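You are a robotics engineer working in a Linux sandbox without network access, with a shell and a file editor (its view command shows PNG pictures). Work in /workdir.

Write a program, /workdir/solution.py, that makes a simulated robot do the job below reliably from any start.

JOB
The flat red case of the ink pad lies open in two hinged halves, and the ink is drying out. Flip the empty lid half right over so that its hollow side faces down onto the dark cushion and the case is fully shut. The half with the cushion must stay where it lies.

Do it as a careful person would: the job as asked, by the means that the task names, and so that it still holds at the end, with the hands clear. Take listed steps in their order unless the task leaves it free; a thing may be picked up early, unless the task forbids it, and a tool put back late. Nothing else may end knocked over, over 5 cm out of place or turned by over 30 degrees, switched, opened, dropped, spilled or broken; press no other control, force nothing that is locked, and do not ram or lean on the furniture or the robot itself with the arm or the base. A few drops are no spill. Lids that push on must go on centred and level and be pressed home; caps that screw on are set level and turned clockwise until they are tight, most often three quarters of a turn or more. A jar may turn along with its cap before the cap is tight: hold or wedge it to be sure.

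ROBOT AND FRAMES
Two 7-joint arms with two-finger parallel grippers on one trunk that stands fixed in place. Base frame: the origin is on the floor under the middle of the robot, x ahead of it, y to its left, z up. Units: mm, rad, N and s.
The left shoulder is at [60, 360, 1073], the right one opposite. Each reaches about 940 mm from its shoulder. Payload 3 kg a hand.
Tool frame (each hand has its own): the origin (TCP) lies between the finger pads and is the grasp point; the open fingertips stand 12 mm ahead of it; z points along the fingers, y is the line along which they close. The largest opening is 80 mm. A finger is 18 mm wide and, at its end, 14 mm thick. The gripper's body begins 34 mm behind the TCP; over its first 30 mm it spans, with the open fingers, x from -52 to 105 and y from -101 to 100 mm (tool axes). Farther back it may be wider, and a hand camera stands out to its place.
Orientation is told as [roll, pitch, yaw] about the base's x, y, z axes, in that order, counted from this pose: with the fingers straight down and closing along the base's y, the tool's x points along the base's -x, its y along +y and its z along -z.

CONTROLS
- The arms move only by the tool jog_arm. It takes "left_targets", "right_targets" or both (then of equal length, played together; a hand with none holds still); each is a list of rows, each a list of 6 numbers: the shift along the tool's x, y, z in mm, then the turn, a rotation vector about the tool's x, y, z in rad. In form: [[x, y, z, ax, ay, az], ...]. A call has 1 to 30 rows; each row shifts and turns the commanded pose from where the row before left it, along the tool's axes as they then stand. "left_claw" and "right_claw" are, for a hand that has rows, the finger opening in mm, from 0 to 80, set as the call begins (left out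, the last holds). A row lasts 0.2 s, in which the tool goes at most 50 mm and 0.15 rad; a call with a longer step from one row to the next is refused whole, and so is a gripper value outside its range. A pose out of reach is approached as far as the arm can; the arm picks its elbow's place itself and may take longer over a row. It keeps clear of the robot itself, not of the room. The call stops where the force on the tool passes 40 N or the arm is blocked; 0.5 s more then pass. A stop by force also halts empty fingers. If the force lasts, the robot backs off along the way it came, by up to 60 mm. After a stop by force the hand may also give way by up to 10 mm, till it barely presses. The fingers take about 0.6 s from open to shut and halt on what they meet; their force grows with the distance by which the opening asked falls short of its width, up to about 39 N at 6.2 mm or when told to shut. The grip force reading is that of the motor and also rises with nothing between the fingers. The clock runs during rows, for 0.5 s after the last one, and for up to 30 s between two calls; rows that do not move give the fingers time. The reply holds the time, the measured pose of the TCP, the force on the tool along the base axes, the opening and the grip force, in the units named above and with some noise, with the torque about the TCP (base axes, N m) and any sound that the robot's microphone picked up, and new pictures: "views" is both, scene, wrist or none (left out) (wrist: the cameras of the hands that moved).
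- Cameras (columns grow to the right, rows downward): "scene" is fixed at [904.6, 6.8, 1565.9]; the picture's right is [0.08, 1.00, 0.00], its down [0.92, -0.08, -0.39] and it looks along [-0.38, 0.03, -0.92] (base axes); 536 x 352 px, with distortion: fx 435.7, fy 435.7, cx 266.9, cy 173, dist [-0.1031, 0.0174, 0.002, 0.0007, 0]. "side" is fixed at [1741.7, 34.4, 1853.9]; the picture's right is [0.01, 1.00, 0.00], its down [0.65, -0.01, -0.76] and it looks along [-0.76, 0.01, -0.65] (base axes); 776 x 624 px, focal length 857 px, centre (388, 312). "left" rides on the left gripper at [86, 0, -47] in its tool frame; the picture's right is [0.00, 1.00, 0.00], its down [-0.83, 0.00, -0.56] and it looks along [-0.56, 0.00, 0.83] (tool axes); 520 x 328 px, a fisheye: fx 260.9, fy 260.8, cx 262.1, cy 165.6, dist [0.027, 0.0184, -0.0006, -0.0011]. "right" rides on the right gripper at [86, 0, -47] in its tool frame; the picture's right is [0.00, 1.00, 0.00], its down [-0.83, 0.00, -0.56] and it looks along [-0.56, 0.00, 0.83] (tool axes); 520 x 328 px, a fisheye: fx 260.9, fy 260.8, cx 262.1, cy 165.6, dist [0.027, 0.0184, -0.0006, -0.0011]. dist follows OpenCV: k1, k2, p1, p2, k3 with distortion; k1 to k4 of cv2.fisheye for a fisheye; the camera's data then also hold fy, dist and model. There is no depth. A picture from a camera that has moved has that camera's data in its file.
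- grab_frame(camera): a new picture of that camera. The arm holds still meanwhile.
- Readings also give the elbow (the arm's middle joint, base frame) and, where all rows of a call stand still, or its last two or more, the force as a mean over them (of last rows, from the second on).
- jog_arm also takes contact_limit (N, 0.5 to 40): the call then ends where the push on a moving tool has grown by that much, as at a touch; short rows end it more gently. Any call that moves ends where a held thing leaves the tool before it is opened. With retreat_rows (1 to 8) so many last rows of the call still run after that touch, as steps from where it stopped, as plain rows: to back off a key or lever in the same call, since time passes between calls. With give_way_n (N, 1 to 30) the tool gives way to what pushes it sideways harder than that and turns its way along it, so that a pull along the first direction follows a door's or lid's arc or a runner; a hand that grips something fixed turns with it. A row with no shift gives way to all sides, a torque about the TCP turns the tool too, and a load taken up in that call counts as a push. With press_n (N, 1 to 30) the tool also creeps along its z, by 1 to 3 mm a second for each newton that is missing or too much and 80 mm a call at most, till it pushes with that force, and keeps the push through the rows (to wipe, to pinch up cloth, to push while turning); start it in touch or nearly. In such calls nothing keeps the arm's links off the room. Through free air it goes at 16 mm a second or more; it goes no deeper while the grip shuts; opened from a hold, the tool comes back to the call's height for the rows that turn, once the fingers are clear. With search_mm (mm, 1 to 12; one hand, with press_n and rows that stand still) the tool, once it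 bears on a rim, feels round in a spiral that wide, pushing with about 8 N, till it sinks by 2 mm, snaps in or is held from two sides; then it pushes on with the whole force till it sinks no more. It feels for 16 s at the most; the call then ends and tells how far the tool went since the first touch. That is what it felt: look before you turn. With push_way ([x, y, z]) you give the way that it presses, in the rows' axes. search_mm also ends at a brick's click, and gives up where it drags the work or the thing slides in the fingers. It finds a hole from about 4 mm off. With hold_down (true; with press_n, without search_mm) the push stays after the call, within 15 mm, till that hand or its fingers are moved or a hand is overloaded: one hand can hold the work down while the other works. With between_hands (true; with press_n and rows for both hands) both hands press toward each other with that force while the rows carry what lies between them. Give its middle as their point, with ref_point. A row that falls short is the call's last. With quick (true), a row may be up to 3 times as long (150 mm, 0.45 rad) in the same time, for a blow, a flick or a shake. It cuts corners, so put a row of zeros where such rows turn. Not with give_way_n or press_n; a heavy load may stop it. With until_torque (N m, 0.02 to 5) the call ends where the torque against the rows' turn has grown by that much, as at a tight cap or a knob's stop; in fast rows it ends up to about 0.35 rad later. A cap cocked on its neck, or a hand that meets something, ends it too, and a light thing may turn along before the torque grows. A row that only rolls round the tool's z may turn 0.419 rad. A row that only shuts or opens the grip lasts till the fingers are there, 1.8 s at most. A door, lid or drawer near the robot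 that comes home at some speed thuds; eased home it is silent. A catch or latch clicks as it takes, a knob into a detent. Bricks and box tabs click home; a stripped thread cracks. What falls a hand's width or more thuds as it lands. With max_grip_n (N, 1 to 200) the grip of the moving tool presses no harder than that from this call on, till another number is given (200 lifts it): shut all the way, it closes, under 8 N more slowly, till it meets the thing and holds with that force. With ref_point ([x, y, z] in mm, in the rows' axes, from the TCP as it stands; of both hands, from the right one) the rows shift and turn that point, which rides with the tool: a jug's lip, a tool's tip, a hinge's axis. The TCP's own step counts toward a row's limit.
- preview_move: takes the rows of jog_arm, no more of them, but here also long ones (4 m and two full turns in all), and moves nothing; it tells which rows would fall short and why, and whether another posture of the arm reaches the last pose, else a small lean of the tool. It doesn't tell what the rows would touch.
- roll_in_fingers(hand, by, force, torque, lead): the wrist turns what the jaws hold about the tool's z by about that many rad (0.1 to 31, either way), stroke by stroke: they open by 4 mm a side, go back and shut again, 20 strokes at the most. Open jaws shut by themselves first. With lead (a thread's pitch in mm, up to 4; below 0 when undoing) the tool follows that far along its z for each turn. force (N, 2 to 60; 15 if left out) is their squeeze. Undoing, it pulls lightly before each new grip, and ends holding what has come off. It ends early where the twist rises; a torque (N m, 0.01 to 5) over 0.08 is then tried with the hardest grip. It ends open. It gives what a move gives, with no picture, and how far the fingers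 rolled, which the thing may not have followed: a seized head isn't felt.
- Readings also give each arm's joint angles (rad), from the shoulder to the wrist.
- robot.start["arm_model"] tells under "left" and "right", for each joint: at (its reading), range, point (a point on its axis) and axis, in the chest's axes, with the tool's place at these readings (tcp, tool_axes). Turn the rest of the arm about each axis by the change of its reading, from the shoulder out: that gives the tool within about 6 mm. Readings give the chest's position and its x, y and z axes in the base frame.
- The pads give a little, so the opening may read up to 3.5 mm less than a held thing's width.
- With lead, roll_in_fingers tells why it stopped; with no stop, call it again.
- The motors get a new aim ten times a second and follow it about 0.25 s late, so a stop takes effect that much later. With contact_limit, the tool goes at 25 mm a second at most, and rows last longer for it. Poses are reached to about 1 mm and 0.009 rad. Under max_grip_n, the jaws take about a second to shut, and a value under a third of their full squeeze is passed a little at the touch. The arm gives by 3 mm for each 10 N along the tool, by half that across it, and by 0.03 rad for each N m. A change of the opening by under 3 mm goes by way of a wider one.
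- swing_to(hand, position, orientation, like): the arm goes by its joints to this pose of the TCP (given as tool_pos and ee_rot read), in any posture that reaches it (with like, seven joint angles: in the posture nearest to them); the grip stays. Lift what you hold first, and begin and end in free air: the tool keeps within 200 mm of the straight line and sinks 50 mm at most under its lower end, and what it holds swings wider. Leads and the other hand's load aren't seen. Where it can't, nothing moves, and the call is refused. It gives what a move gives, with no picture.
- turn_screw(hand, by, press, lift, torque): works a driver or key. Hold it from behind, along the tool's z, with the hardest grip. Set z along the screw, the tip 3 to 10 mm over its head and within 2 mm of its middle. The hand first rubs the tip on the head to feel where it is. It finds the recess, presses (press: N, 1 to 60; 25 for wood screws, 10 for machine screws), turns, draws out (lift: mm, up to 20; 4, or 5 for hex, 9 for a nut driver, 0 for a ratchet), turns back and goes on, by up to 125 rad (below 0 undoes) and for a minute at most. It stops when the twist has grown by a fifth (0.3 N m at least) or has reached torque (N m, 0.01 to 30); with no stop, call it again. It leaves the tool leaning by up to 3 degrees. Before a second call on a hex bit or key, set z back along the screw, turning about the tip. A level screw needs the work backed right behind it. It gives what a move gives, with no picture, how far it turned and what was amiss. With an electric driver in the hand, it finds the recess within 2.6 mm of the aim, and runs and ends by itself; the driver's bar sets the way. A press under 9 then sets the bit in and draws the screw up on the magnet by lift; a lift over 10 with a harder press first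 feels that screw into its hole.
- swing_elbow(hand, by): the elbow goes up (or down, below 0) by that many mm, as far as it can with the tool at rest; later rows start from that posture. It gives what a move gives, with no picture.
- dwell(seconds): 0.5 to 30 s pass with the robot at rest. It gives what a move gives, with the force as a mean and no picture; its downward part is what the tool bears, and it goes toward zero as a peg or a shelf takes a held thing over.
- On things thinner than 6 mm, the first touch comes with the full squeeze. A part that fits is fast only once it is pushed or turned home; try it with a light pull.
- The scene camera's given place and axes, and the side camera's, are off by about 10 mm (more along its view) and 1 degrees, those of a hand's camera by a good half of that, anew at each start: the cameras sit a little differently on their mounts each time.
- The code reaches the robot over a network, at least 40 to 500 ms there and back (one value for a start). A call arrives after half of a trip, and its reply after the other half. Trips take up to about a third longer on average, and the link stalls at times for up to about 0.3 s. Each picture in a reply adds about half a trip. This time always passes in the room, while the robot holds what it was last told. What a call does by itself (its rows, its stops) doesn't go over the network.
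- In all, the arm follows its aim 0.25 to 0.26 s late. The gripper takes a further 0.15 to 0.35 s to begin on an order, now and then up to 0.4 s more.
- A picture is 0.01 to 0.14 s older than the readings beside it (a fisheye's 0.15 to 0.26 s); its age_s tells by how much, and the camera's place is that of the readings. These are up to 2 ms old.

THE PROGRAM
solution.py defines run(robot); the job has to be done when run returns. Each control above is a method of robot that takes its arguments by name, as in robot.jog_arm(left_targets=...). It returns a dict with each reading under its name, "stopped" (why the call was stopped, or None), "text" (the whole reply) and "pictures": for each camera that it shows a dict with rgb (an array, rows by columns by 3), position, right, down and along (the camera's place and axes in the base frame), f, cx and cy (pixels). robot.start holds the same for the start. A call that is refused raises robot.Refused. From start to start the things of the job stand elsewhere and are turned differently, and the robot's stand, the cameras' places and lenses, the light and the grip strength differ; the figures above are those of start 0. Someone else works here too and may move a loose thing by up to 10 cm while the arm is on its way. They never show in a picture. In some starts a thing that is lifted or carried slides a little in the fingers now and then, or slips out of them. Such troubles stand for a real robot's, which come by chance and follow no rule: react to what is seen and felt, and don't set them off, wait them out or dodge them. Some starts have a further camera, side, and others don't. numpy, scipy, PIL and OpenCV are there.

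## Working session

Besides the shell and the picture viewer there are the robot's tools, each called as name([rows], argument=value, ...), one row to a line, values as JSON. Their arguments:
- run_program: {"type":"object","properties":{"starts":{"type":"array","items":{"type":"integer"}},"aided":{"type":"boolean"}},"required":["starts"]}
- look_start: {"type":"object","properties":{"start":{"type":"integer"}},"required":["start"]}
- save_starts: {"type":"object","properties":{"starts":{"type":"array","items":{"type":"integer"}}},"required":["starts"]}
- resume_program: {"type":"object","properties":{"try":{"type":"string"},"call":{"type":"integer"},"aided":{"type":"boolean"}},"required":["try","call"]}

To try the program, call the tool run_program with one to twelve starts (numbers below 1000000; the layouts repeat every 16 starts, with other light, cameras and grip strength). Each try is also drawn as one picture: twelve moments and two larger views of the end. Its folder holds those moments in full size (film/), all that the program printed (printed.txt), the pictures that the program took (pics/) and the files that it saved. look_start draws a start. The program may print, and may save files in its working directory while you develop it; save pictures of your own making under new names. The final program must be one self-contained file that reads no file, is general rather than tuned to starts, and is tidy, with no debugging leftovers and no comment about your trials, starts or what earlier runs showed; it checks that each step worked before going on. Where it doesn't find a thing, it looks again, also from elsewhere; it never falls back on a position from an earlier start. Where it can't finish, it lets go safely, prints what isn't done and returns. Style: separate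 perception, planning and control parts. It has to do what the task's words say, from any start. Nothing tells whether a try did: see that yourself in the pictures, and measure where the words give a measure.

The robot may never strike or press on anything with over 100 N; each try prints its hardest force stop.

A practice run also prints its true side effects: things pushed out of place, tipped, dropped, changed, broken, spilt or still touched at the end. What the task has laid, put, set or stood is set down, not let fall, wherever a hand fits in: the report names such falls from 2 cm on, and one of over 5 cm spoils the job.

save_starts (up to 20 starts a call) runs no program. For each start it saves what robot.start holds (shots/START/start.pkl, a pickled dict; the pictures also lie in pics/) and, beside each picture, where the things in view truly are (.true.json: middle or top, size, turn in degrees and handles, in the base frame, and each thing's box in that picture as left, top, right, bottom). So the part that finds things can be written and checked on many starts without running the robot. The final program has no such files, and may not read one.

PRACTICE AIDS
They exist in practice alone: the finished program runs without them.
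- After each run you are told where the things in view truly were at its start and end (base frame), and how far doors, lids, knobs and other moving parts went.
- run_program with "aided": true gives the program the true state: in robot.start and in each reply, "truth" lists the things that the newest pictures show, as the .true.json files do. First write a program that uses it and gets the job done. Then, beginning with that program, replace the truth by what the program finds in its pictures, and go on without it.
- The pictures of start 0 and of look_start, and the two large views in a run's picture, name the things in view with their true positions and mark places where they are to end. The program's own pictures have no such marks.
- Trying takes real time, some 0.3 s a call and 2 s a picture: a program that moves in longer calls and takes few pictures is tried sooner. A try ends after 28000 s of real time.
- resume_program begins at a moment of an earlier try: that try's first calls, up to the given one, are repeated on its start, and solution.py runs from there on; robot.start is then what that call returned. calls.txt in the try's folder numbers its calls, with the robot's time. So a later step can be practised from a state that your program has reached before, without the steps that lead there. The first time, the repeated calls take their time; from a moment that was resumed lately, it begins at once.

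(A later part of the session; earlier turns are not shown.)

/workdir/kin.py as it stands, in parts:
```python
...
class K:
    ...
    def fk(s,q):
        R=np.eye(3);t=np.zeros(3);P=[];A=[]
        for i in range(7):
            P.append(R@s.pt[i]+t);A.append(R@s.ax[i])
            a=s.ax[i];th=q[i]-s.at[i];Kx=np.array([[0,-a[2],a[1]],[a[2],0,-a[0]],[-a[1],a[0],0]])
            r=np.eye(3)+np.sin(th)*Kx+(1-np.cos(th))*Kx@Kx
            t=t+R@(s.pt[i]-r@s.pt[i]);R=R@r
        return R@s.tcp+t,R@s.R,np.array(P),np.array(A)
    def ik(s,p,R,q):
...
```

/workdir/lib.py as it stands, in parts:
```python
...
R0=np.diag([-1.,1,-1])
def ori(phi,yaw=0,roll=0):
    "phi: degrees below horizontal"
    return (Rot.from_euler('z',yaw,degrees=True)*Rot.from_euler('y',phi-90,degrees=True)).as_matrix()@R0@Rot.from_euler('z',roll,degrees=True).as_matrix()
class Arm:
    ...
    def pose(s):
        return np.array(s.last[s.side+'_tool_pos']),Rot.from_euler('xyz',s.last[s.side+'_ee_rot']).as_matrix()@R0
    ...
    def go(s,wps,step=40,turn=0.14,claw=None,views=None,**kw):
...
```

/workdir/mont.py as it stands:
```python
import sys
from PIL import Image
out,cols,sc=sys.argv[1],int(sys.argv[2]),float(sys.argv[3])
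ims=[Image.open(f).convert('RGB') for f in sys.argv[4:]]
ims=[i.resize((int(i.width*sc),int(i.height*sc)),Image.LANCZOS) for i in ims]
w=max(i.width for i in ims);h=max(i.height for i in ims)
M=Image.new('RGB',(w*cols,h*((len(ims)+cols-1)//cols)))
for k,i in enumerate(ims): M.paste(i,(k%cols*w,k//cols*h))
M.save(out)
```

View /workdir/m.png

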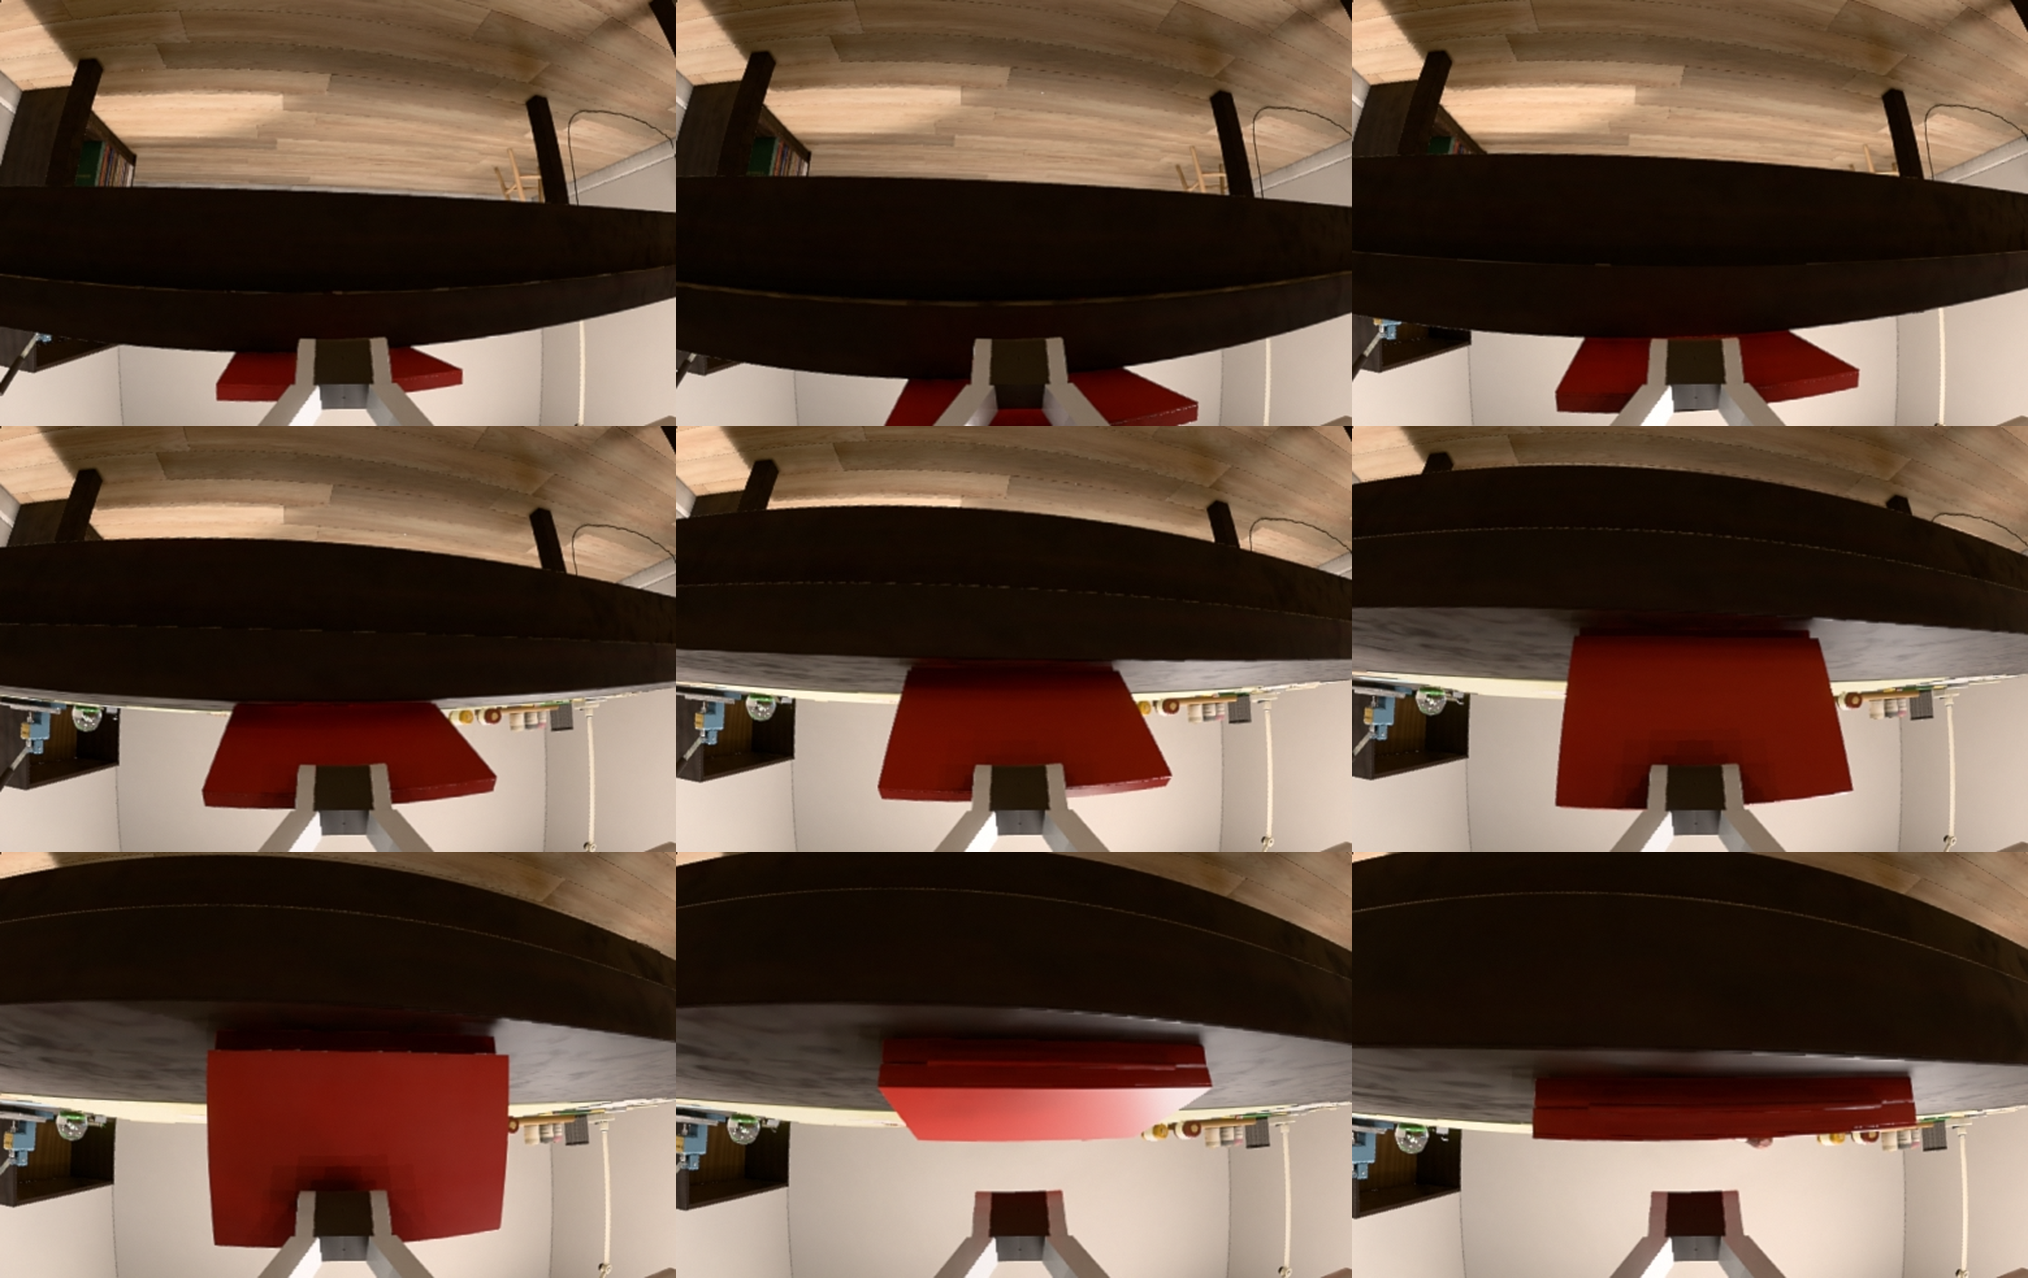

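```bash
cd /workdir; cat > srch.py <<'E'
from kin import *
np.set_printoptions(precision=2,suppress=True,linewidth=170)
k=K('right'); rng=np.random.default_rng(0)
for name,p in [('near -50',(690,-50,745)),('near 0',(690,0,745)),('far 0',(790,0,745)),('far top',(870,0,825))]:
  for phi in (0,15,25):
    for yaw in (0,25,45):
      for roll in (0,180):
        best=[]
        for t in range(25):
            q,e=k.ik(np.array(p,float),ori(phi,yaw,roll),rng.uniform(*k.rg.T)*[.4,1,.7,1,1,.5,1])
            if e<1 and q[1]>0: best.append((np.minimum(q-k.rg[:,0],k.rg[:,1]-q).min(),q))
        best.sort(key=lambda b:-b[0])
        if best: print(name,phi,yaw,roll,len(best),round(best[0][0],2),best[0][1],k.fk(best[0][1])[2][3].round())
        else: print(name,phi,yaw,roll,'none')
E
time python3 srch.py
```

```text
near -50 0 0 0 4 0.37 [ 0.72  1.03 -0.12  1.78 -2.44  1.25 -3.28] [ 302. -161. 1166.]
near -50 0 0 180 11 0.6 [ 1.03  1.11 -0.44  1.75 -2.26  1.07  0.02] [ 253. -107. 1146.]
near -50 0 25 0 3 0.02 [-0.14  1.15  0.56  1.86  2.84  1.22 -3.57] [ 380. -362. 1139.]
near -50 0 25 180 9 0.24 [ 1.31  1.34 -0.79  1.83 -2.62  1.08  0.62] [ 199.  -65. 1088.]
near -50 0 45 0 6 0.25 [ 0.21  1.01  0.13  1.82  2.61  1.25 -3.08] [ 362. -284. 1171.]
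near -50 0 45 180 7 0.36 [ 0.    1.06  0.34  1.8   2.5   1.16 -0.06] [ 373. -331. 1160.]
near -50 15 0 0 2 0.09 [ 1.53  1.63 -1.18  1.59 -2.11  0.16 -2.55] [ 150.  -50. 1021.]
near -50 15 0 180 3 0.04 [ 1.4   1.69 -0.88  1.66  1.   -0.53 -2.52] [173. -67. 983.]
near -50 15 25 0 3 0.02 [ 1.49  1.5  -1.01  1.79 -2.84  0.72 -2.13] [ 155.  -48. 1052.]
near -50 15 25 180 12 0.02 [-0.68  1.7   1.12  1.78  2.83  0.72 -1.25] [ 346. -496.  995.]
near -50 15 45 0 4 0.28 [ 0.16  0.94  0.23  1.8   2.58  0.86 -3.08] [ 356. -294. 1195.]
near -50 15 45 180 none
near -50 25 0 0 5 0.52 [ 1.08  1.06 -0.63  1.67 -2.27  0.42 -3.12] [ 248. -110. 1168.]
near -50 25 0 180 6 0.55 [ 1.22  1.18 -0.8   1.63 -2.26  0.3   0.18] [ 224.  -86. 1140.]
near -50 25 25 0 none
near -50 25 25 180 none
near -50 25 45 0 12 0.31 [-0.06  1.    0.51  1.7   2.55  0.5  -3.25] [ 367. -339. 1183.]
near -50 25 45 180 6 0.31 [-0.06  1.    0.5   1.7   2.55  0.5  -0.1 ] [ 367. -338. 1183.]
near 0 0 0 0 3 0.09 [ 0.37  1.11  0.32  1.7  -2.64  1.4  -3.56] [ 347. -221. 1144.]
near 0 0 0 180 5 0.61 [ 0.98  1.12 -0.33  1.64 -2.23  1.09 -0.11] [ 261. -111. 1140.]
near 0 0 25 0 2 0.02 [ 0.89  1.08 -0.34  1.76 -2.84  1.17 -2.95] [ 279. -132. 1154.]
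near 0 0 25 180 8 0.21 [ 1.21  1.24 -0.66  1.74 -2.65  1.06  0.43] [ 221.  -79. 1113.]
near 0 0 45 0 7 0.34 [-0.03  1.15  0.48  1.71  2.5   1.05 -3.31] [ 379. -333. 1136.]
near 0 0 45 180 9 0.43 [-0.14  1.21  0.6   1.7   2.44  0.99 -0.24] [ 383. -359. 1121.]
near 0 15 0 0 6 0.36 [ 1.02  1.06 -0.45  1.64 -2.17  0.71 -3.29] [ 254. -113. 1161.]
near 0 15 0 180 6 0.58 [ 1.17  1.15 -0.64  1.61 -2.09  0.59 -0.06] [ 228.  -88. 1141.]
near 0 15 25 0 3 0.06 [ 1.42  1.4  -0.93  1.67 -2.8   0.65 -2.32] [ 174.  -54. 1079.]
near 0 15 25 180 2 0.02 [ 1.25  1.21 -0.74  1.7  -2.84  0.72  0.57] [ 213.  -77. 1128.]
near 0 15 45 0 6 0.01 [-0.3   1.3   0.85  1.62  2.53  0.53 -3.63] [ 383. -396. 1104.]
near 0 15 45 180 5 0.32 [-0.21  1.21  0.73  1.64  2.55  0.59 -0.37] [ 382. -372. 1128.]
near 0 25 0 0 10 0.29 [ 1.02  1.05 -0.51  1.59 -2.1   0.46 -3.36] [ 257. -117. 1166.]
near 0 25 0 180 8 0.53 [ 0.43  0.96  0.19  1.67 -2.33  0.81 -0.54] [ 331. -218. 1189.]
near 0 25 25 0 none
near 0 25 25 180 none
near 0 25 45 0 4 0.22 [ 0.15  1.    0.38  1.62  2.65  0.5  -3.18] [ 359. -285. 1180.]
near 0 25 45 180 7 0.21 [0.3  0.95 0.21 1.64 2.65 0.56 0.11] [ 346. -254. 1190.]
far 0 0 0 0 3 0.0 [ 0.34  1.29  0.3   1.28 -2.69  1.15 -3.64] [ 359. -228. 1086.]
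far 0 0 0 180 9 0.45 [ 0.68  1.27 -0.16  1.24 -2.37  0.99 -0.3 ] [ 322. -166. 1087.]
far 0 0 25 0 6 0.06 [ 0.88  1.33 -0.53  1.32 -2.81  0.91 -2.82] [ 298. -137. 1080.]
far 0 0 25 180 10 0.12 [ 0.95  1.38 -0.63  1.31 -2.74  0.89  0.39] [ 286. -125. 1068.]
far 0 0 45 0 9 0.38 [ 0.    1.35  0.53  1.25  2.32  0.81 -3.13] [ 384. -318. 1073.]
far 0 0 45 180 9 0.38 [0.17 1.27 0.29 1.27 2.48 0.92 0.12] [ 377. -282. 1090.]
far 0 15 0 0 2 0.03 [ 0.56  1.19 -0.05  1.24 -2.32  0.72 -3.62] [ 337. -192. 1112.]
far 0 15 0 180 6 0.53 [ 0.57  1.2  -0.06  1.24 -2.31  0.71 -0.47] [ 336. -190. 1112.]
far 0 15 25 0 1 0.0 [ 1.16  1.59 -1.02  1.2  -2.86  0.47 -2.22] [ 250.  -99. 1025.]
far 0 15 25 180 4 0.01 [ 1.18  1.63 -1.07  1.2  -2.85  0.46  0.98] [ 245.  -97. 1016.]
far 0 15 45 0 4 0.44 [ 0.05  1.29  0.53  1.19  2.33  0.47 -3.06] [ 381. -301. 1092.]
far 0 15 45 180 11 0.47 [0.15 1.24 0.38 1.21 2.39 0.53 0.17] [ 375. -281. 1104.]
far 0 25 0 0 6 0.01 [-0.23  1.63  1.12  1.32 -2.85  0.99  1.84] [ 382. -358. 1017.]
far 0 25 0 180 8 0.54 [ 0.38  1.19  0.17  1.22 -2.26  0.62 -0.75] [ 356. -228. 1116.]
far 0 25 25 0 none
far 0 25 25 180 none
far 0 25 45 0 9 0.52 [ 0.3   1.2   0.22  1.15  2.31  0.36 -2.71] [ 364. -246. 1111.]
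far 0 25 45 180 9 0.51 [0.38 1.19 0.1  1.17 2.35 0.41 0.5 ] [ 357. -232. 1115.]
far top 0 0 0 5 0.17 [ 0.85  1.51 -0.86  0.84 -1.76  0.49 -3.48] [ 317. -161. 1038.]
far top 0 0 180 8 0.39 [ 0.58  1.33 -0.19  0.89 -2.3   0.74 -0.48] [ 342. -195. 1068.]
far top 0 25 0 5 0.09 [ 0.94  1.63 -1.12  0.88 -2.58  0.51 -2.45] [ 304. -150. 1018.]
far top 0 25 180 7 0.05 [ 0.09  1.38  0.59  0.93  2.81  0.61 -0.32] [ 378. -285. 1065.]
far top 0 45 0 9 0.41 [ 0.27  1.32  0.18  0.91  2.4   0.72 -2.73] [ 370. -259. 1072.]
far top 0 45 180 10 0.36 [0.15 1.37 0.43 0.88 2.22 0.63 0.34] [ 376. -278. 1063.]
far top 15 0 0 10 0.04 [ 0.06  1.43  0.78  0.95 -2.66  0.75  2.04] [ 377. -283. 1060.]
far top 15 0 180 7 0.43 [ 0.48  1.3  -0.07  0.86 -2.1   0.49 -0.79] [ 353. -216. 1079.]
far top 15 25 0 2 0.0 [ 0.35  1.73  0.36  0.47 -0.12 -0.34 -0.27] [ 332. -230.  948.]
far top 15 25 180 4 0.01 [ 0.38  1.71  0.13  0.47 -0.11 -0.34 -3.18] [ 335. -238.  947.]
far top 15 45 0 9 0.44 [ 0.43  1.29 -0.05  0.86  2.26  0.49 -2.36] [ 358. -228. 1081.]
far top 15 45 180 10 0.43 [ 0.52  1.3  -0.23  0.88  2.36  0.54  0.84] [ 352. -215. 1081.]
far top 25 0 0 11 0.21 [-0.02  1.52  1.    0.93 -2.53  0.73  1.71] [ 379. -298. 1046.]
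far top 25 0 180 10 0.38 [ 0.62  1.35 -0.49  0.83 -1.33  0.21 -1.16] [ 346. -202. 1071.]
far top 25 25 0 9 0.25 [ 0.31  1.47  0.44  0.83  0.37 -0.31 -0.79] [ 356. -229. 1029.]
far top 25 25 180 14 0.26 [ 0.46  1.46 -0.26  0.82 -0.4  -0.31 -2.53] [ 359. -237. 1028.]
far top 25 45 0 14 0.41 [ 0.55  1.31 -0.24  0.83  2.02  0.41 -1.96] [ 349. -208. 1076.]
far top 25 45 180 10 0.42 [ 0.51  1.31 -0.15  0.83  1.95  0.38  1.16] [ 352. -213. 1077.]
real	3m22.086s
user	3m21.750s
sys	0m0.272s
```

```bash
cd /workdir; cat >> lib.py <<'E'
    def swing(s,p,R,like=None):
        kw={} if like is None else {'like':like}
        s.last=s.r.swing_to(hand=s.side,position=[float(v) for v in p],orientation=[float(v) for v in Rot.from_matrix(R@R0).as_euler('xyz')],**kw)
        print('swing t',s.last['clock'],s.pose()[0],s.last[s.side+'_joint angles'],s.last['stopped'])
E
cat lib.py > solution.py; cat >> solution.py <<'E'
def run(robot):
    H=np.array([t for t in robot.start['truth'] if t['name']=='ink pad lid'][0]['pivot'])
    side='right' if H[1]<=0 else 'left'; sg=-1 if side=='right' else 1
    o=Arm(robot,'left' if side=='right' else 'right')
    o.go([([480,-sg*430,1030],ori(90))])
    a=Arm(robot,side); a.last=o.last
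    a.swing(H+[-130,0,110],ori(20,0,180),[0.8,1.0,-0.2,1.5,-2.25,0.7,-0.2])
    a.go([(H+[-130,0,110],ori(20,0,180))],claw=0,views='both')
    a.go([(H+[-70,0,70],ori(25,0,180))],views='both')
    a.go([(H+[-120,0,20],ori(10,0,180))],views='both')
    def at(th,r=55):
        R=ori(np.interp(th,[0,30,130],[5,5,25]),0,180)
        C=H+[-r*np.cos(np.radians(th)),0,r*np.sin(np.radians(th))]
        return (C-R@[9,0,12],R)
    a.go([(H+[-110,0,-35],ori(5,0,180))],views='both')
    a.go([at(-25)],views='both')
    for th in range(-15,136,15):
        a.go([at(th-10),at(th-5),at(th)],step=6,views='wrist')
    a.go([(H+[-60,0,100],ori(25,0,180))],views='both')
E
```

```text
(no output)
```

run_program(starts=[0,13,11], aided=true)

```text
start 0: the program ran to its end; ended at 28 s after 19 calls; force stops 0; side effects: none; picture: runs/004_start0/film.png
truly, at the start (base frame, mm): ink pad lid middle [713.0, 0.0, 762.0], turned to 179.0 degrees (shut 0.0, open 179.0); ink pad middle [785.0, 0.0, 767.0], turned 90.0 degrees
truly, at the end (base frame, mm): ink pad lid middle [786.0, 0.0, 774.0], turned to -0.0 degrees (shut 0.0, open 179.0); ink pad middle [786.0, 0.0, 767.0], turned 90.0 degrees; curved needle middle [1048.0, 101.0, 763.0], turned 84.0 degrees; red thread tail middle [1108.0, 79.0, 763.0]; curved needle middle [1112.0, 82.0, 763.0], turned 6.0 degrees
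truly, parts that move: ink pad lid turns from 0 (shut) to 179 (open) degrees: 179 at the start, -0 to 179 on the way, -0 at the end
6]
      {'name': 'ink pad lid', 'centre': [722.0, 0.0, 792.0], 'pivot': [750.0, 0.0, 768.0], 'now': 128.4}
      {'name': 'ink pad', 'centre': [785.0, 0.0, 767.0], 'yaw': 90.0, 'tilt': 0}
t 20.1 at [709.2   1.1 809.5] err [1.2 1.1 0.4] rot 0.003 F [-0.1, 0.0, -0.6] q [0.855, 0.902, -0.272, 1.695, -2.269, 0.827, -0.274]
      {'name': 'ink pad lid', 'centre': [731.0, 0.0, 799.0], 'pivot': [750.0, 0.0, 768.0], 'now': 110.8}
      {'name': 'ink pad', 'centre': [786.0, 0.0, 767.0], 'yaw': 90.0, 'tilt': 0}
t 21.4 at [ 7.207e+02 -2.000e-01  8.156e+02] err [-0.2 -0.2  0.3] rot 0.004 F [-1.0, 0.5, -0.2] q [0.822, 0.894, -0.271, 1.655, -2.253, 0.74, -0.318]
      {'name': 'ink pad lid', 'centre': [739.0, 0.0, 803.0], 'pivot': [750.0, 0.0, 768.0], 'now': 97.6}
      {'name': 'ink pad', 'centre': [786.0, 0.0, 767.0], 'yaw': 90.0, 'tilt': 0}
t 22.6 at [734.3   1.2 817.7] err [-0.6  1.2 -0.2] rot 0.005 F [-0.4, 1.0, -0.8] q [0.785, 0.909, -0.264, 1.59, -2.222, 0.656, -0.372]
      {'name': 'ink pad lid', 'centre': [748.0, 0.0, 804.0], 'pivot': [750.0, 0.0, 768.0], 'now': 82.3}
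      {'name': 'ink pad', 'centre': [786.0, 0.0, 767.0], 'yaw': 90.0, 'tilt': 0}
t 23.9 at [749.2  -1.2 816.8] err [ 0.3 -1.2  0. ] rot 0.004 F [-0.5, -1.1, 0.5] q [0.745, 0.934, -0.258, 1.52, -2.185, 0.565, -0.442]
      {'name': 'ink pad lid', 'centre': [763.0, 0.0, 802.0], 'pivot': [750.0, 0.0, 768.0], 'now': 58.6}
      {'name': 'ink pad', 'centre': [786.0, 0.0, 767.0], 'yaw': 90.0, 'tilt': 0}
t 25.2 at [ 7.625e+02 -3.000e-01  8.117e+02] err [ 0.6 -0.3 -0.3] rot 0.005 F [0.3, 0.5, -0.2] q [0.707, 0.972, -0.248, 1.44, -2.126, 0.494, -0.517]
{'heard': 'thud'}
      {'name': 'ink pad lid', 'centre': [786.0, 0.0, 774.0], 'pivot': [750.0, 0.0, 768.0], 'now': -0.0}
      {'name': 'ink pad', 'centre': [786.0, 0.0, 767.0], 'yaw': 90.0, 'tilt': 0}
t 26.5 at [7.728e+02 1.000e-01 8.047e+02] err [-0.4  0.1  0.9] rot 0.006 F [-0.1, -0.8, -0.7] q [0.675, 1.012, -0.237, 1.374, -2.056, 0.445, -0.593]
      {'name': 'ink pad lid', 'centre': [786.0, 0.0, 774.0], 'pivot': [750.0, 0.0, 768.0], 'now': -0.0}
      {'name': 'ink pad', 'centre': [786.0, 0.0, 767.0], 'yaw': 90.0, 'tilt': 0}
t 28.0 at [6.870e+02 5.000e-01 8.684e+02] err [-2.   0.5  0.4] rot 0.005 F [0.1, -0.4, 0.4] q [0.808, 0.688, -0.26, 1.785, -2.103, 0.538, -0.532]
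      {'name': 'ink pad lid', 'centre': [786.0, 0.0, 774.0], 'pivot': [750.0, 0.0, 768.0], 'now': -0.0}
      {'name': 'ink pad', 'centre': [786.0, 0.0, 767.0], 'yaw': 90.0, 'tilt': 0}

start 13: the program ran to its end; ended at 31 s after 19 calls; force stops 0; side effects: none; picture: runs/004_start13/film.png
truly, at the start (base frame, mm): ink pad lid middle [813.0, 0.0, 762.0], turned to 179.0 degrees (shut 0.0, open 179.0); ink pad middle [885.0, 0.0, 767.0], turned 90.0 degrees
truly, at the end (base frame, mm): ink pad lid middle [886.0, 0.0, 774.0], turned to -0.0 degrees (shut 0.0, open 179.0); ink pad middle [886.0, 0.0, 767.0], turned 90.0 degrees; red thread tail middle [1208.0, 79.0, 763.0]
truly, parts that move: ink pad lid turns from 0 (shut) to 179 (open) degrees: 179 at the start, -0 to 179 on the way, -0 at the end
e': 'ink pad lid', 'centre': [823.0, 0.0, 793.0], 'pivot': [850.0, 0.0, 768.0], 'now': 127.1}
      {'name': 'ink pad', 'centre': [885.0, 0.0, 767.0], 'yaw': 90.0, 'tilt': 0}
t 22.1 at [8.089e+02 2.000e-01 8.081e+02] err [ 0.9  0.2 -1. ] rot 0.005 F [0.4, 0.7, 0.5] q [0.693, 1.126, -0.258, 1.257, -2.238, 0.656, -0.408]
      {'name': 'ink pad lid', 'centre': [831.0, 0.0, 799.0], 'pivot': [850.0, 0.0, 768.0], 'now': 111.5}
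      {'name': 'ink pad', 'centre': [886.0, 0.0, 767.0], 'yaw': 90.0, 'tilt': 0}
t 23.6 at [8.192e+02 5.000e-01 8.156e+02] err [-1.7  0.5  0.3] rot 0.006 F [-0.6, 0.5, -0.1] q [0.653, 1.129, -0.243, 1.197, -2.173, 0.562, -0.503]
      {'name': 'ink pad lid', 'centre': [838.0, 0.0, 802.0], 'pivot': [850.0, 0.0, 768.0], 'now': 98.6}
      {'name': 'ink pad', 'centre': [886.0, 0.0, 767.0], 'yaw': 90.0, 'tilt': 0}
t 25.2 at [8.360e+02 2.000e-01 8.175e+02] err [ 1.1  0.2 -0.4] rot 0.01 F [0.5, 0.5, 0.4] q [0.604, 1.176, -0.222, 1.089, -2.089, 0.49, -0.628]
      {'name': 'ink pad lid', 'centre': [849.0, 0.0, 804.0], 'pivot': [850.0, 0.0, 768.0], 'now': 80.9}
      {'name': 'ink pad', 'centre': [886.0, 0.0, 767.0], 'yaw': 90.0, 'tilt': 0}
t 26.7 at [ 8.488e+02 -7.000e-01  8.172e+02] err [-0.1 -0.7  0.4] rot 0.007 F [0.6, -0.4, 0.4] q [0.545, 1.222, -0.185, 0.986, -1.979, 0.408, -0.778]
      {'name': 'ink pad lid', 'centre': [863.0, 0.0, 802.0], 'pivot': [850.0, 0.0, 768.0], 'now': 59.2}
      {'name': 'ink pad', 'centre': [886.0, 0.0, 767.0], 'yaw': 90.0, 'tilt': 0}
t 28.1 at [ 8.616e+02 -1.000e-01  8.111e+02] err [-0.3 -0.1 -0.9] rot 0.005 F [0.4, -0.2, -0.5] q [0.485, 1.295, -0.124, 0.864, -1.829, 0.377, -0.988]
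{'heard': 'thud'}
      {'name': 'ink pad lid', 'centre': [886.0, 0.0, 774.0], 'pivot': [850.0, 0.0, 768.0], 'now': -0.0}
      {'name': 'ink pad', 'centre': [886.0, 0.0, 767.0], 'yaw': 90.0, 'tilt': 0}
t 29.6 at [872.9  -1.8 805.1] err [-0.3 -1.8  1.3] rot 0.003 F [-0.6, 0.0, 0.2] q [0.433, 1.382, -0.059, 0.733, -1.719, 0.354, -1.171]
      {'name': 'ink pad lid', 'centre': [886.0, 0.0, 774.0], 'pivot': [850.0, 0.0, 768.0], 'now': -0.0}
      {'name': 'ink pad', 'centre': [886.0, 0.0, 767.0], 'yaw': 90.0, 'tilt': 0}
t 31.0 at [787.3  -1.9 864.6] err [-1.7 -1.9 -3.4] rot 0.003 F [-0.3, -0.4, -0.8] q [0.627, 0.915, -0.204, 1.391, -1.998, 0.405, -0.731]
      {'name': 'ink pad lid', 'centre': [886.0, 0.0, 774.0], 'pivot': [850.0, 0.0, 768.0], 'now': -0.0}
      {'name': 'ink pad', 'centre': [886.0, 0.0, 767.0], 'yaw': 90.0, 'tilt': 0}

start 11: the program ran to its end; ended at 37 s after 19 calls; force stops 0; side effects: none; picture: runs/004_start11/film.png
truly, at the start (base frame, mm): ink pad lid middle [813.0, 50.0, 762.0], turned to 179.0 degrees (shut 0.0, open 179.0); ink pad middle [885.0, 50.0, 767.0], turned 90.0 degrees
truly, at the end (base frame, mm): ink pad lid middle [885.0, 50.0, 774.0], turned to -0.0 degrees (shut 0.0, open 179.0); ink pad middle [885.0, 50.0, 767.0], turned 90.0 degrees; curved needle middle [1148.0, 151.0, 763.0], turned 84.0 degrees; red thread tail middle [1208.0, 129.0, 763.0]
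truly, parts that move: ink pad lid turns from 0 (shut) to 179 (open) degrees: 179 at the start, -0 to 179 on the way, -0 at the end
 -0.293, 1.44, -2.389, 0.768, -0.223]
      {'name': 'ink pad lid', 'centre': [823.0, 50.0, 793.0], 'pivot': [849.0, 50.0, 768.0], 'now': 127.3}
      {'name': 'ink pad', 'centre': [885.0, 50.0, 767.0], 'yaw': 90.0, 'tilt': 0}
t 26.0 at [806.8  49.5 809.5] err [-1.2 -0.5  0.4] rot 0.002 F [-0.1, 0.1, -0.6] q [0.674, 1.052, -0.286, 1.393, -2.361, 0.665, -0.279]
      {'name': 'ink pad lid', 'centre': [830.0, 50.0, 798.0], 'pivot': [850.0, 50.0, 768.0], 'now': 113.0}
      {'name': 'ink pad', 'centre': [885.0, 50.0, 767.0], 'yaw': 90.0, 'tilt': 0}
t 27.7 at [823.2  50.8 815.3] err [2.3 0.8 0. ] rot 0.007 F [0.1, 0.3, 0.2] q [0.63, 1.073, -0.278, 1.302, -2.327, 0.553, -0.351]
      {'name': 'ink pad lid', 'centre': [840.0, 50.0, 803.0], 'pivot': [850.0, 50.0, 768.0], 'now': 94.7}
      {'name': 'ink pad', 'centre': [885.0, 50.0, 767.0], 'yaw': 90.0, 'tilt': 0}
t 29.5 at [833.8  49.  817.2] err [-1.1 -1.  -0.7] rot 0.006 F [-0.5, -0.5, -0.2] q [0.595, 1.1, -0.267, 1.222, -2.241, 0.471, -0.45]
      {'name': 'ink pad lid', 'centre': [848.0, 50.0, 804.0], 'pivot': [850.0, 50.0, 768.0], 'now': 83.0}
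      {'name': 'ink pad', 'centre': [885.0, 50.0, 767.0], 'yaw': 90.0, 'tilt': 0}
t 31.2 at [848.2  49.7 817.7] err [-0.7 -0.3  0.9] rot 0.003 F [0.4, 0.1, 1.3] q [0.548, 1.147, -0.253, 1.117, -2.15, 0.38, -0.574]
      {'name': 'ink pad lid', 'centre': [861.0, 50.0, 803.0], 'pivot': [850.0, 50.0, 768.0], 'now': 62.4}
      {'name': 'ink pad', 'centre': [885.0, 50.0, 767.0], 'yaw': 90.0, 'tilt': 0}
t 32.8 at [862.6  50.4 811.2] err [ 0.7  0.4 -0.8] rot 0.005 F [-0.1, -0.7, -0.8] q [0.489, 1.216, -0.223, 0.995, -2.004, 0.312, -0.75]
{'heard': 'thud'}
      {'name': 'ink pad lid', 'centre': [885.0, 50.0, 774.0], 'pivot': [850.0, 50.0, 768.0], 'now': -0.0}
      {'name': 'ink pad', 'centre': [885.0, 50.0, 767.0], 'yaw': 90.0, 'tilt': 0}
t 34.5 at [873.4  50.1 804.2] err [0.2 0.1 0.4] rot 0.001 F [-0.6, -0.3, -0.4] q [0.438, 1.285, -0.182, 0.888, -1.866, 0.279, -0.935]
      {'name': 'ink pad lid', 'centre': [885.0, 50.0, 774.0], 'pivot': [850.0, 50.0, 768.0], 'now': -0.0}
      {'name': 'ink pad', 'centre': [885.0, 50.0, 767.0], 'yaw': 90.0, 'tilt': 0}
t 36.4 at [790.9  49.8 866.9] err [ 1.9 -0.2 -1.1] rot 0.004 F [-0.2, -0.3, 0.0] q [0.625, 0.873, -0.276, 1.457, -2.147, 0.356, -0.574]
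      {'name': 'ink pad lid', 'centre': [885.0, 50.0, 774.0], 'pivot': [850.0, 50.0, 768.0], 'now': -0.0}
      {'name': 'ink pad', 'centre': [885.0, 50.0, 767.0], 'yaw': 90.0, 'tilt': 0}
```

```bash
cd /workdir; P=runs/004_start13/pics; ls $P | grep png | tr '\n' ' '; grep -v "'name'" runs/004_start13/printed.txt | head -9;  grep -v "'name'" runs/004_start11/printed.txt | head -5; python3 mont.py m.png 3 1.3 $P/003_right.png $P/004_right.png $P/005_right.png $P/006_right.png $P/007_right.png $P/011_right.png $P/014_right.png $P/018_right.png $P/019_right.png $P/003_scene.png $P/007_scene.png $P/019_scene.png
```

```text
000_left.png 000_right.png 000_scene.png 000_side.png 004_right.png 004_scene.png 005_right.png 005_scene.png 006_right.png 006_scene.png 007_right.png 007_scene.png 008_right.png 008_scene.png 009_right.png 010_right.png 011_right.png 012_right.png 014_right.png 015_right.png 016_right.png 017_right.png 019_right.png 020_right.png 021_right.png 022_right.png 022_scene.png t 2.0 at [ 478.8  429.6 1030.6] err [-1.2 -0.4  0.6] rot 0.003 F [-0.1, -0.7, 0.5] q [-0.061, -0.325, -0.101, 2.529, -0.037, 0.934, -0.138]
swing t 5.8 [7.193e+02 2.000e-01 8.784e+02] [0.785, 0.738, -0.26, 1.702, -2.168, 0.581, -0.487] None
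t 7.2 at [7.189e+02 2.000e-01 8.772e+02] err [-0.1  0.2 -0.8] rot 0.007 F [1.1, 0.2, 0.6] q [0.785, 0.74, -0.258, 1.702, -2.15, 0.586, -0.494]
t 8.8 at [778.2  -1.8 836.6] err [-0.8 -1.8 -1.4] rot 0.004 F [0.3, -0.1, 0.0] q [0.661, 0.953, -0.236, 1.396, -2.035, 0.415, -0.651]
t 10.2 at [ 7.306e+02 -4.000e-01  7.896e+02] err [ 1.6 -0.4  1.6] rot 0.007 F [-0.1, -0.3, 0.5] q [0.817, 0.991, -0.26, 1.592, -2.286, 0.84, -0.262]
t 11.5 at [738.2  -1.5 733. ] err [-0.8 -1.5  0. ] rot 0.006 F [1.0, 0.1, 1.1] q [0.81, 1.173, -0.253, 1.459, -2.297, 0.949, -0.209]
t 12.9 at [785.    3.5 736.1] err [-1.4  3.5 -0.7] rot 0.008 F [0.2, 0.0, 0.3] q [0.735, 1.274, -0.248, 1.23, -2.271, 0.852, -0.302]
t 14.5 at [783.7  -1.1 746.3] err [ 0.6 -1.1  0.5] rot 0.006 F [-0.2, -0.1, 0.6] q [0.745, 1.241, -0.258, 1.276, -2.285, 0.86, -0.283]
t 15.9 at [780.6   2.5 760.9] err [-0.7  2.5  0.8] rot 0.005 F [0.0, 0.1, -0.7] q [0.757, 1.197, -0.265, 1.318, -2.293, 0.855, -0.278]
t 2.5 at [ 480.2 -431.3 1030.2] err [ 0.2 -1.3  0.2] rot 0.004 F [0.3, 1.0, 0.7] q [0.045, -0.323, -0.211, 2.524, -0.079, 0.935, -0.108]
swing t 6.6 [718.7  50.1 877.8] [0.775, 0.688, -0.312, 1.796, -2.302, 0.565, -0.36] None
t 8.2 at [719.7  50.  878.8] err [0.7 0.  0.8] rot 0.002 F [-0.8, -0.3, -0.4] q [0.775, 0.689, -0.312, 1.791, -2.3, 0.564, -0.361]
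t 10.1 at [778.4  49.9 838.5] err [-0.6 -0.1  0.5] rot 0.007 F [-0.5, 1.3, -0.4] q [0.661, 0.902, -0.293, 1.487, -2.192, 0.398, -0.485]
t 12.1 at [729.   49.9 786.2] err [ 0.  -0.1 -1.8] rot 0.002 F [0.2, 0.5, -0.3] q [0.787, 0.946, -0.283, 1.702, -2.389, 0.86, -0.164]Traceback (most recent call last):
  File "/workdir/mont.py", line 4, in <module>
    ims=[Image.open(f).convert('RGB') for f in sys.argv[4:]]
         ~~~~~~~~~~^^^
    fp = builtins.open(filename, "rb")
FileNotFoundError: [Errno 2] No such file or directory: 'runs/004_start13/pics/003_right.png'
```

View /workdir/m.png

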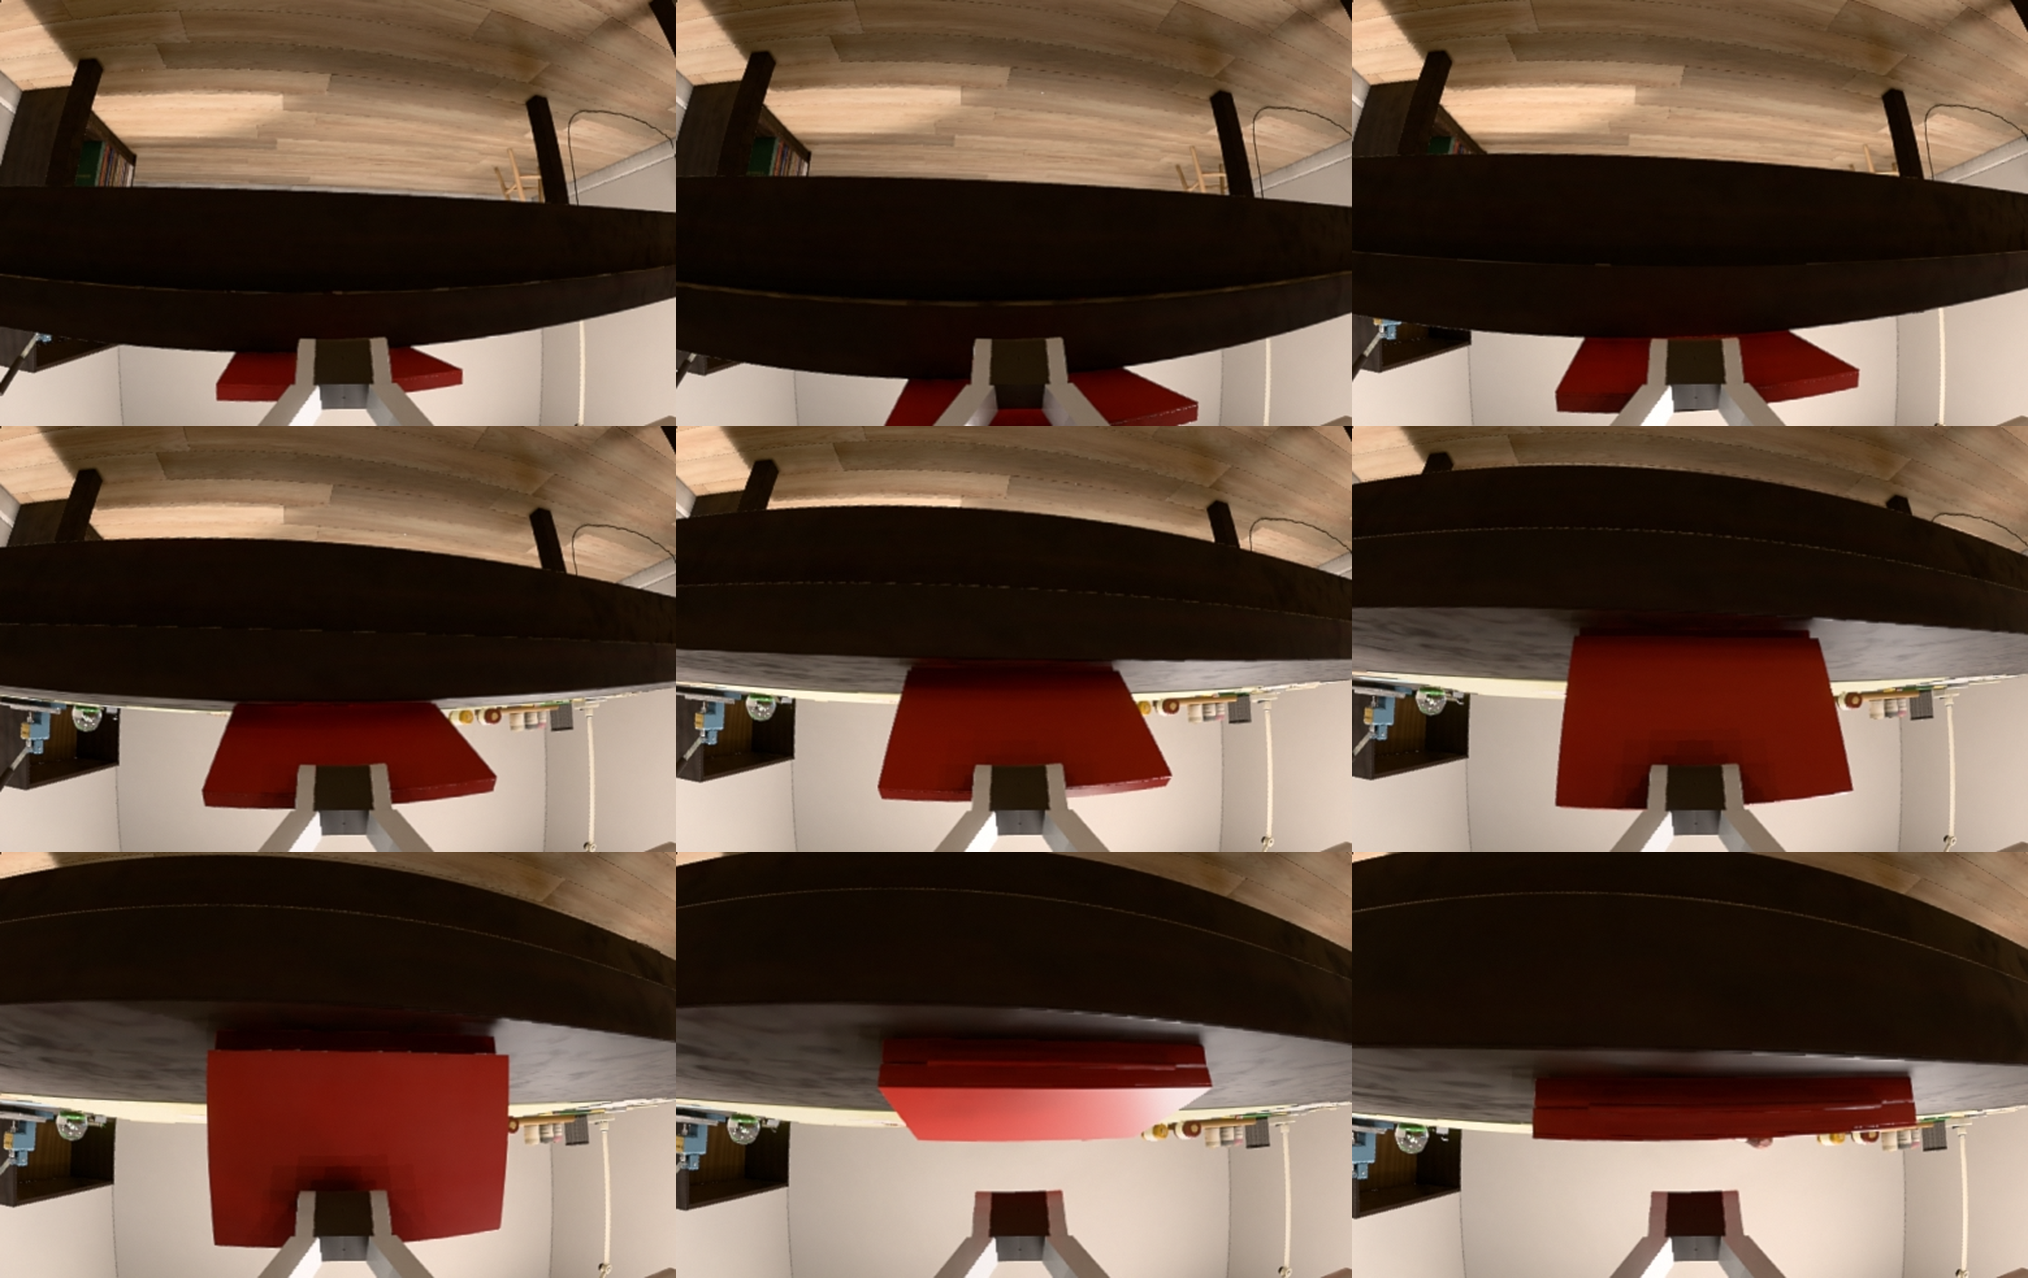

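View /workdir/runs/004_start11/film.png

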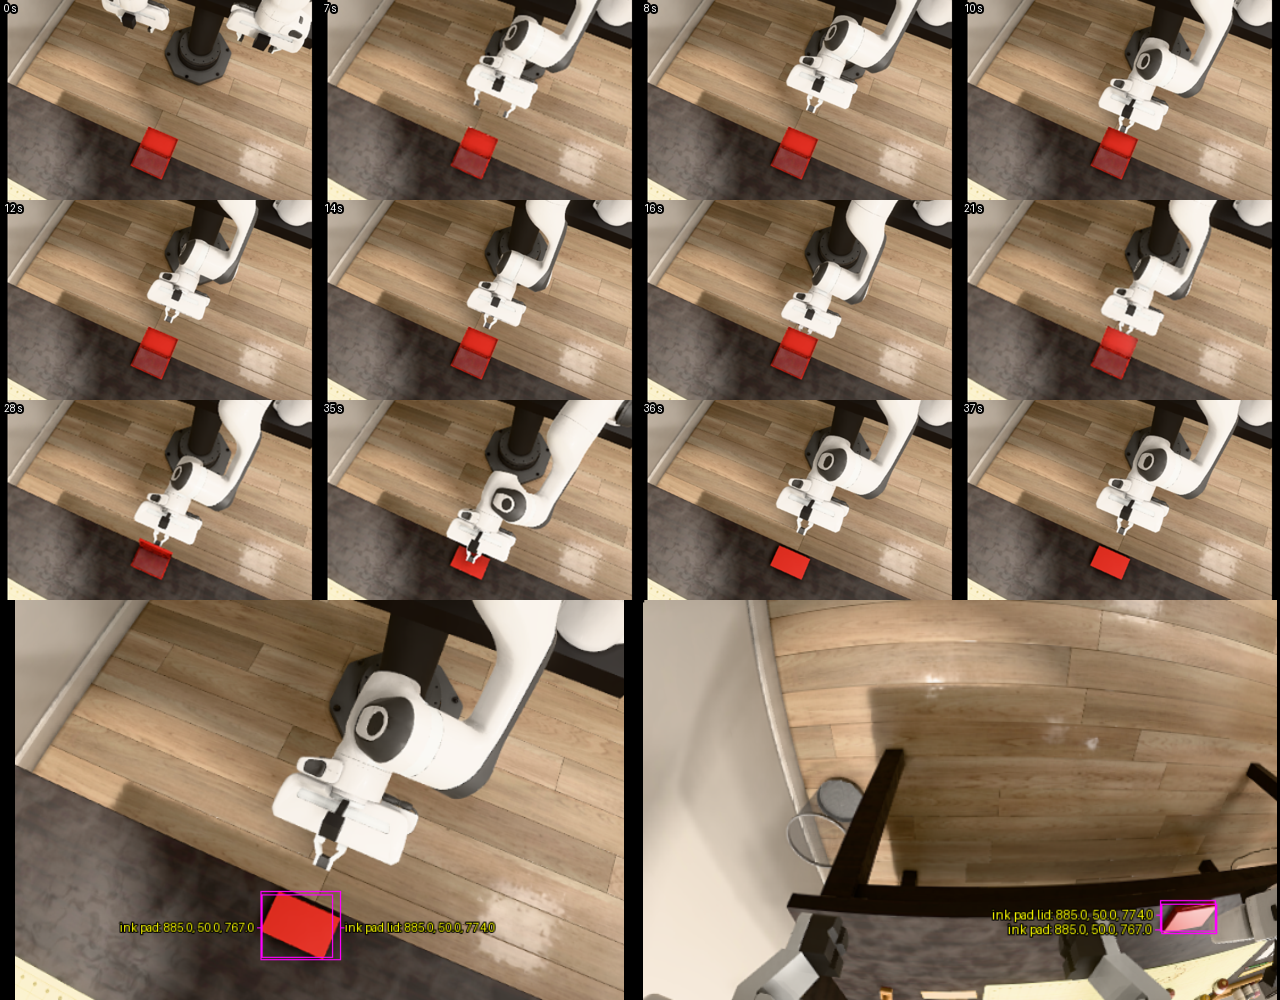

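```bash
cd /workdir; P=runs/004_start13/pics;  python3 mont.py m.png 3 1.3 $P/004_right.png $P/005_right.png $P/006_right.png $P/007_right.png $P/008_right.png $P/012_right.png $P/016_right.png $P/019_right.png $P/022_right.png $P/004_scene.png $P/008_scene.png $P/022_scene.png
```

```text
(no output)
```

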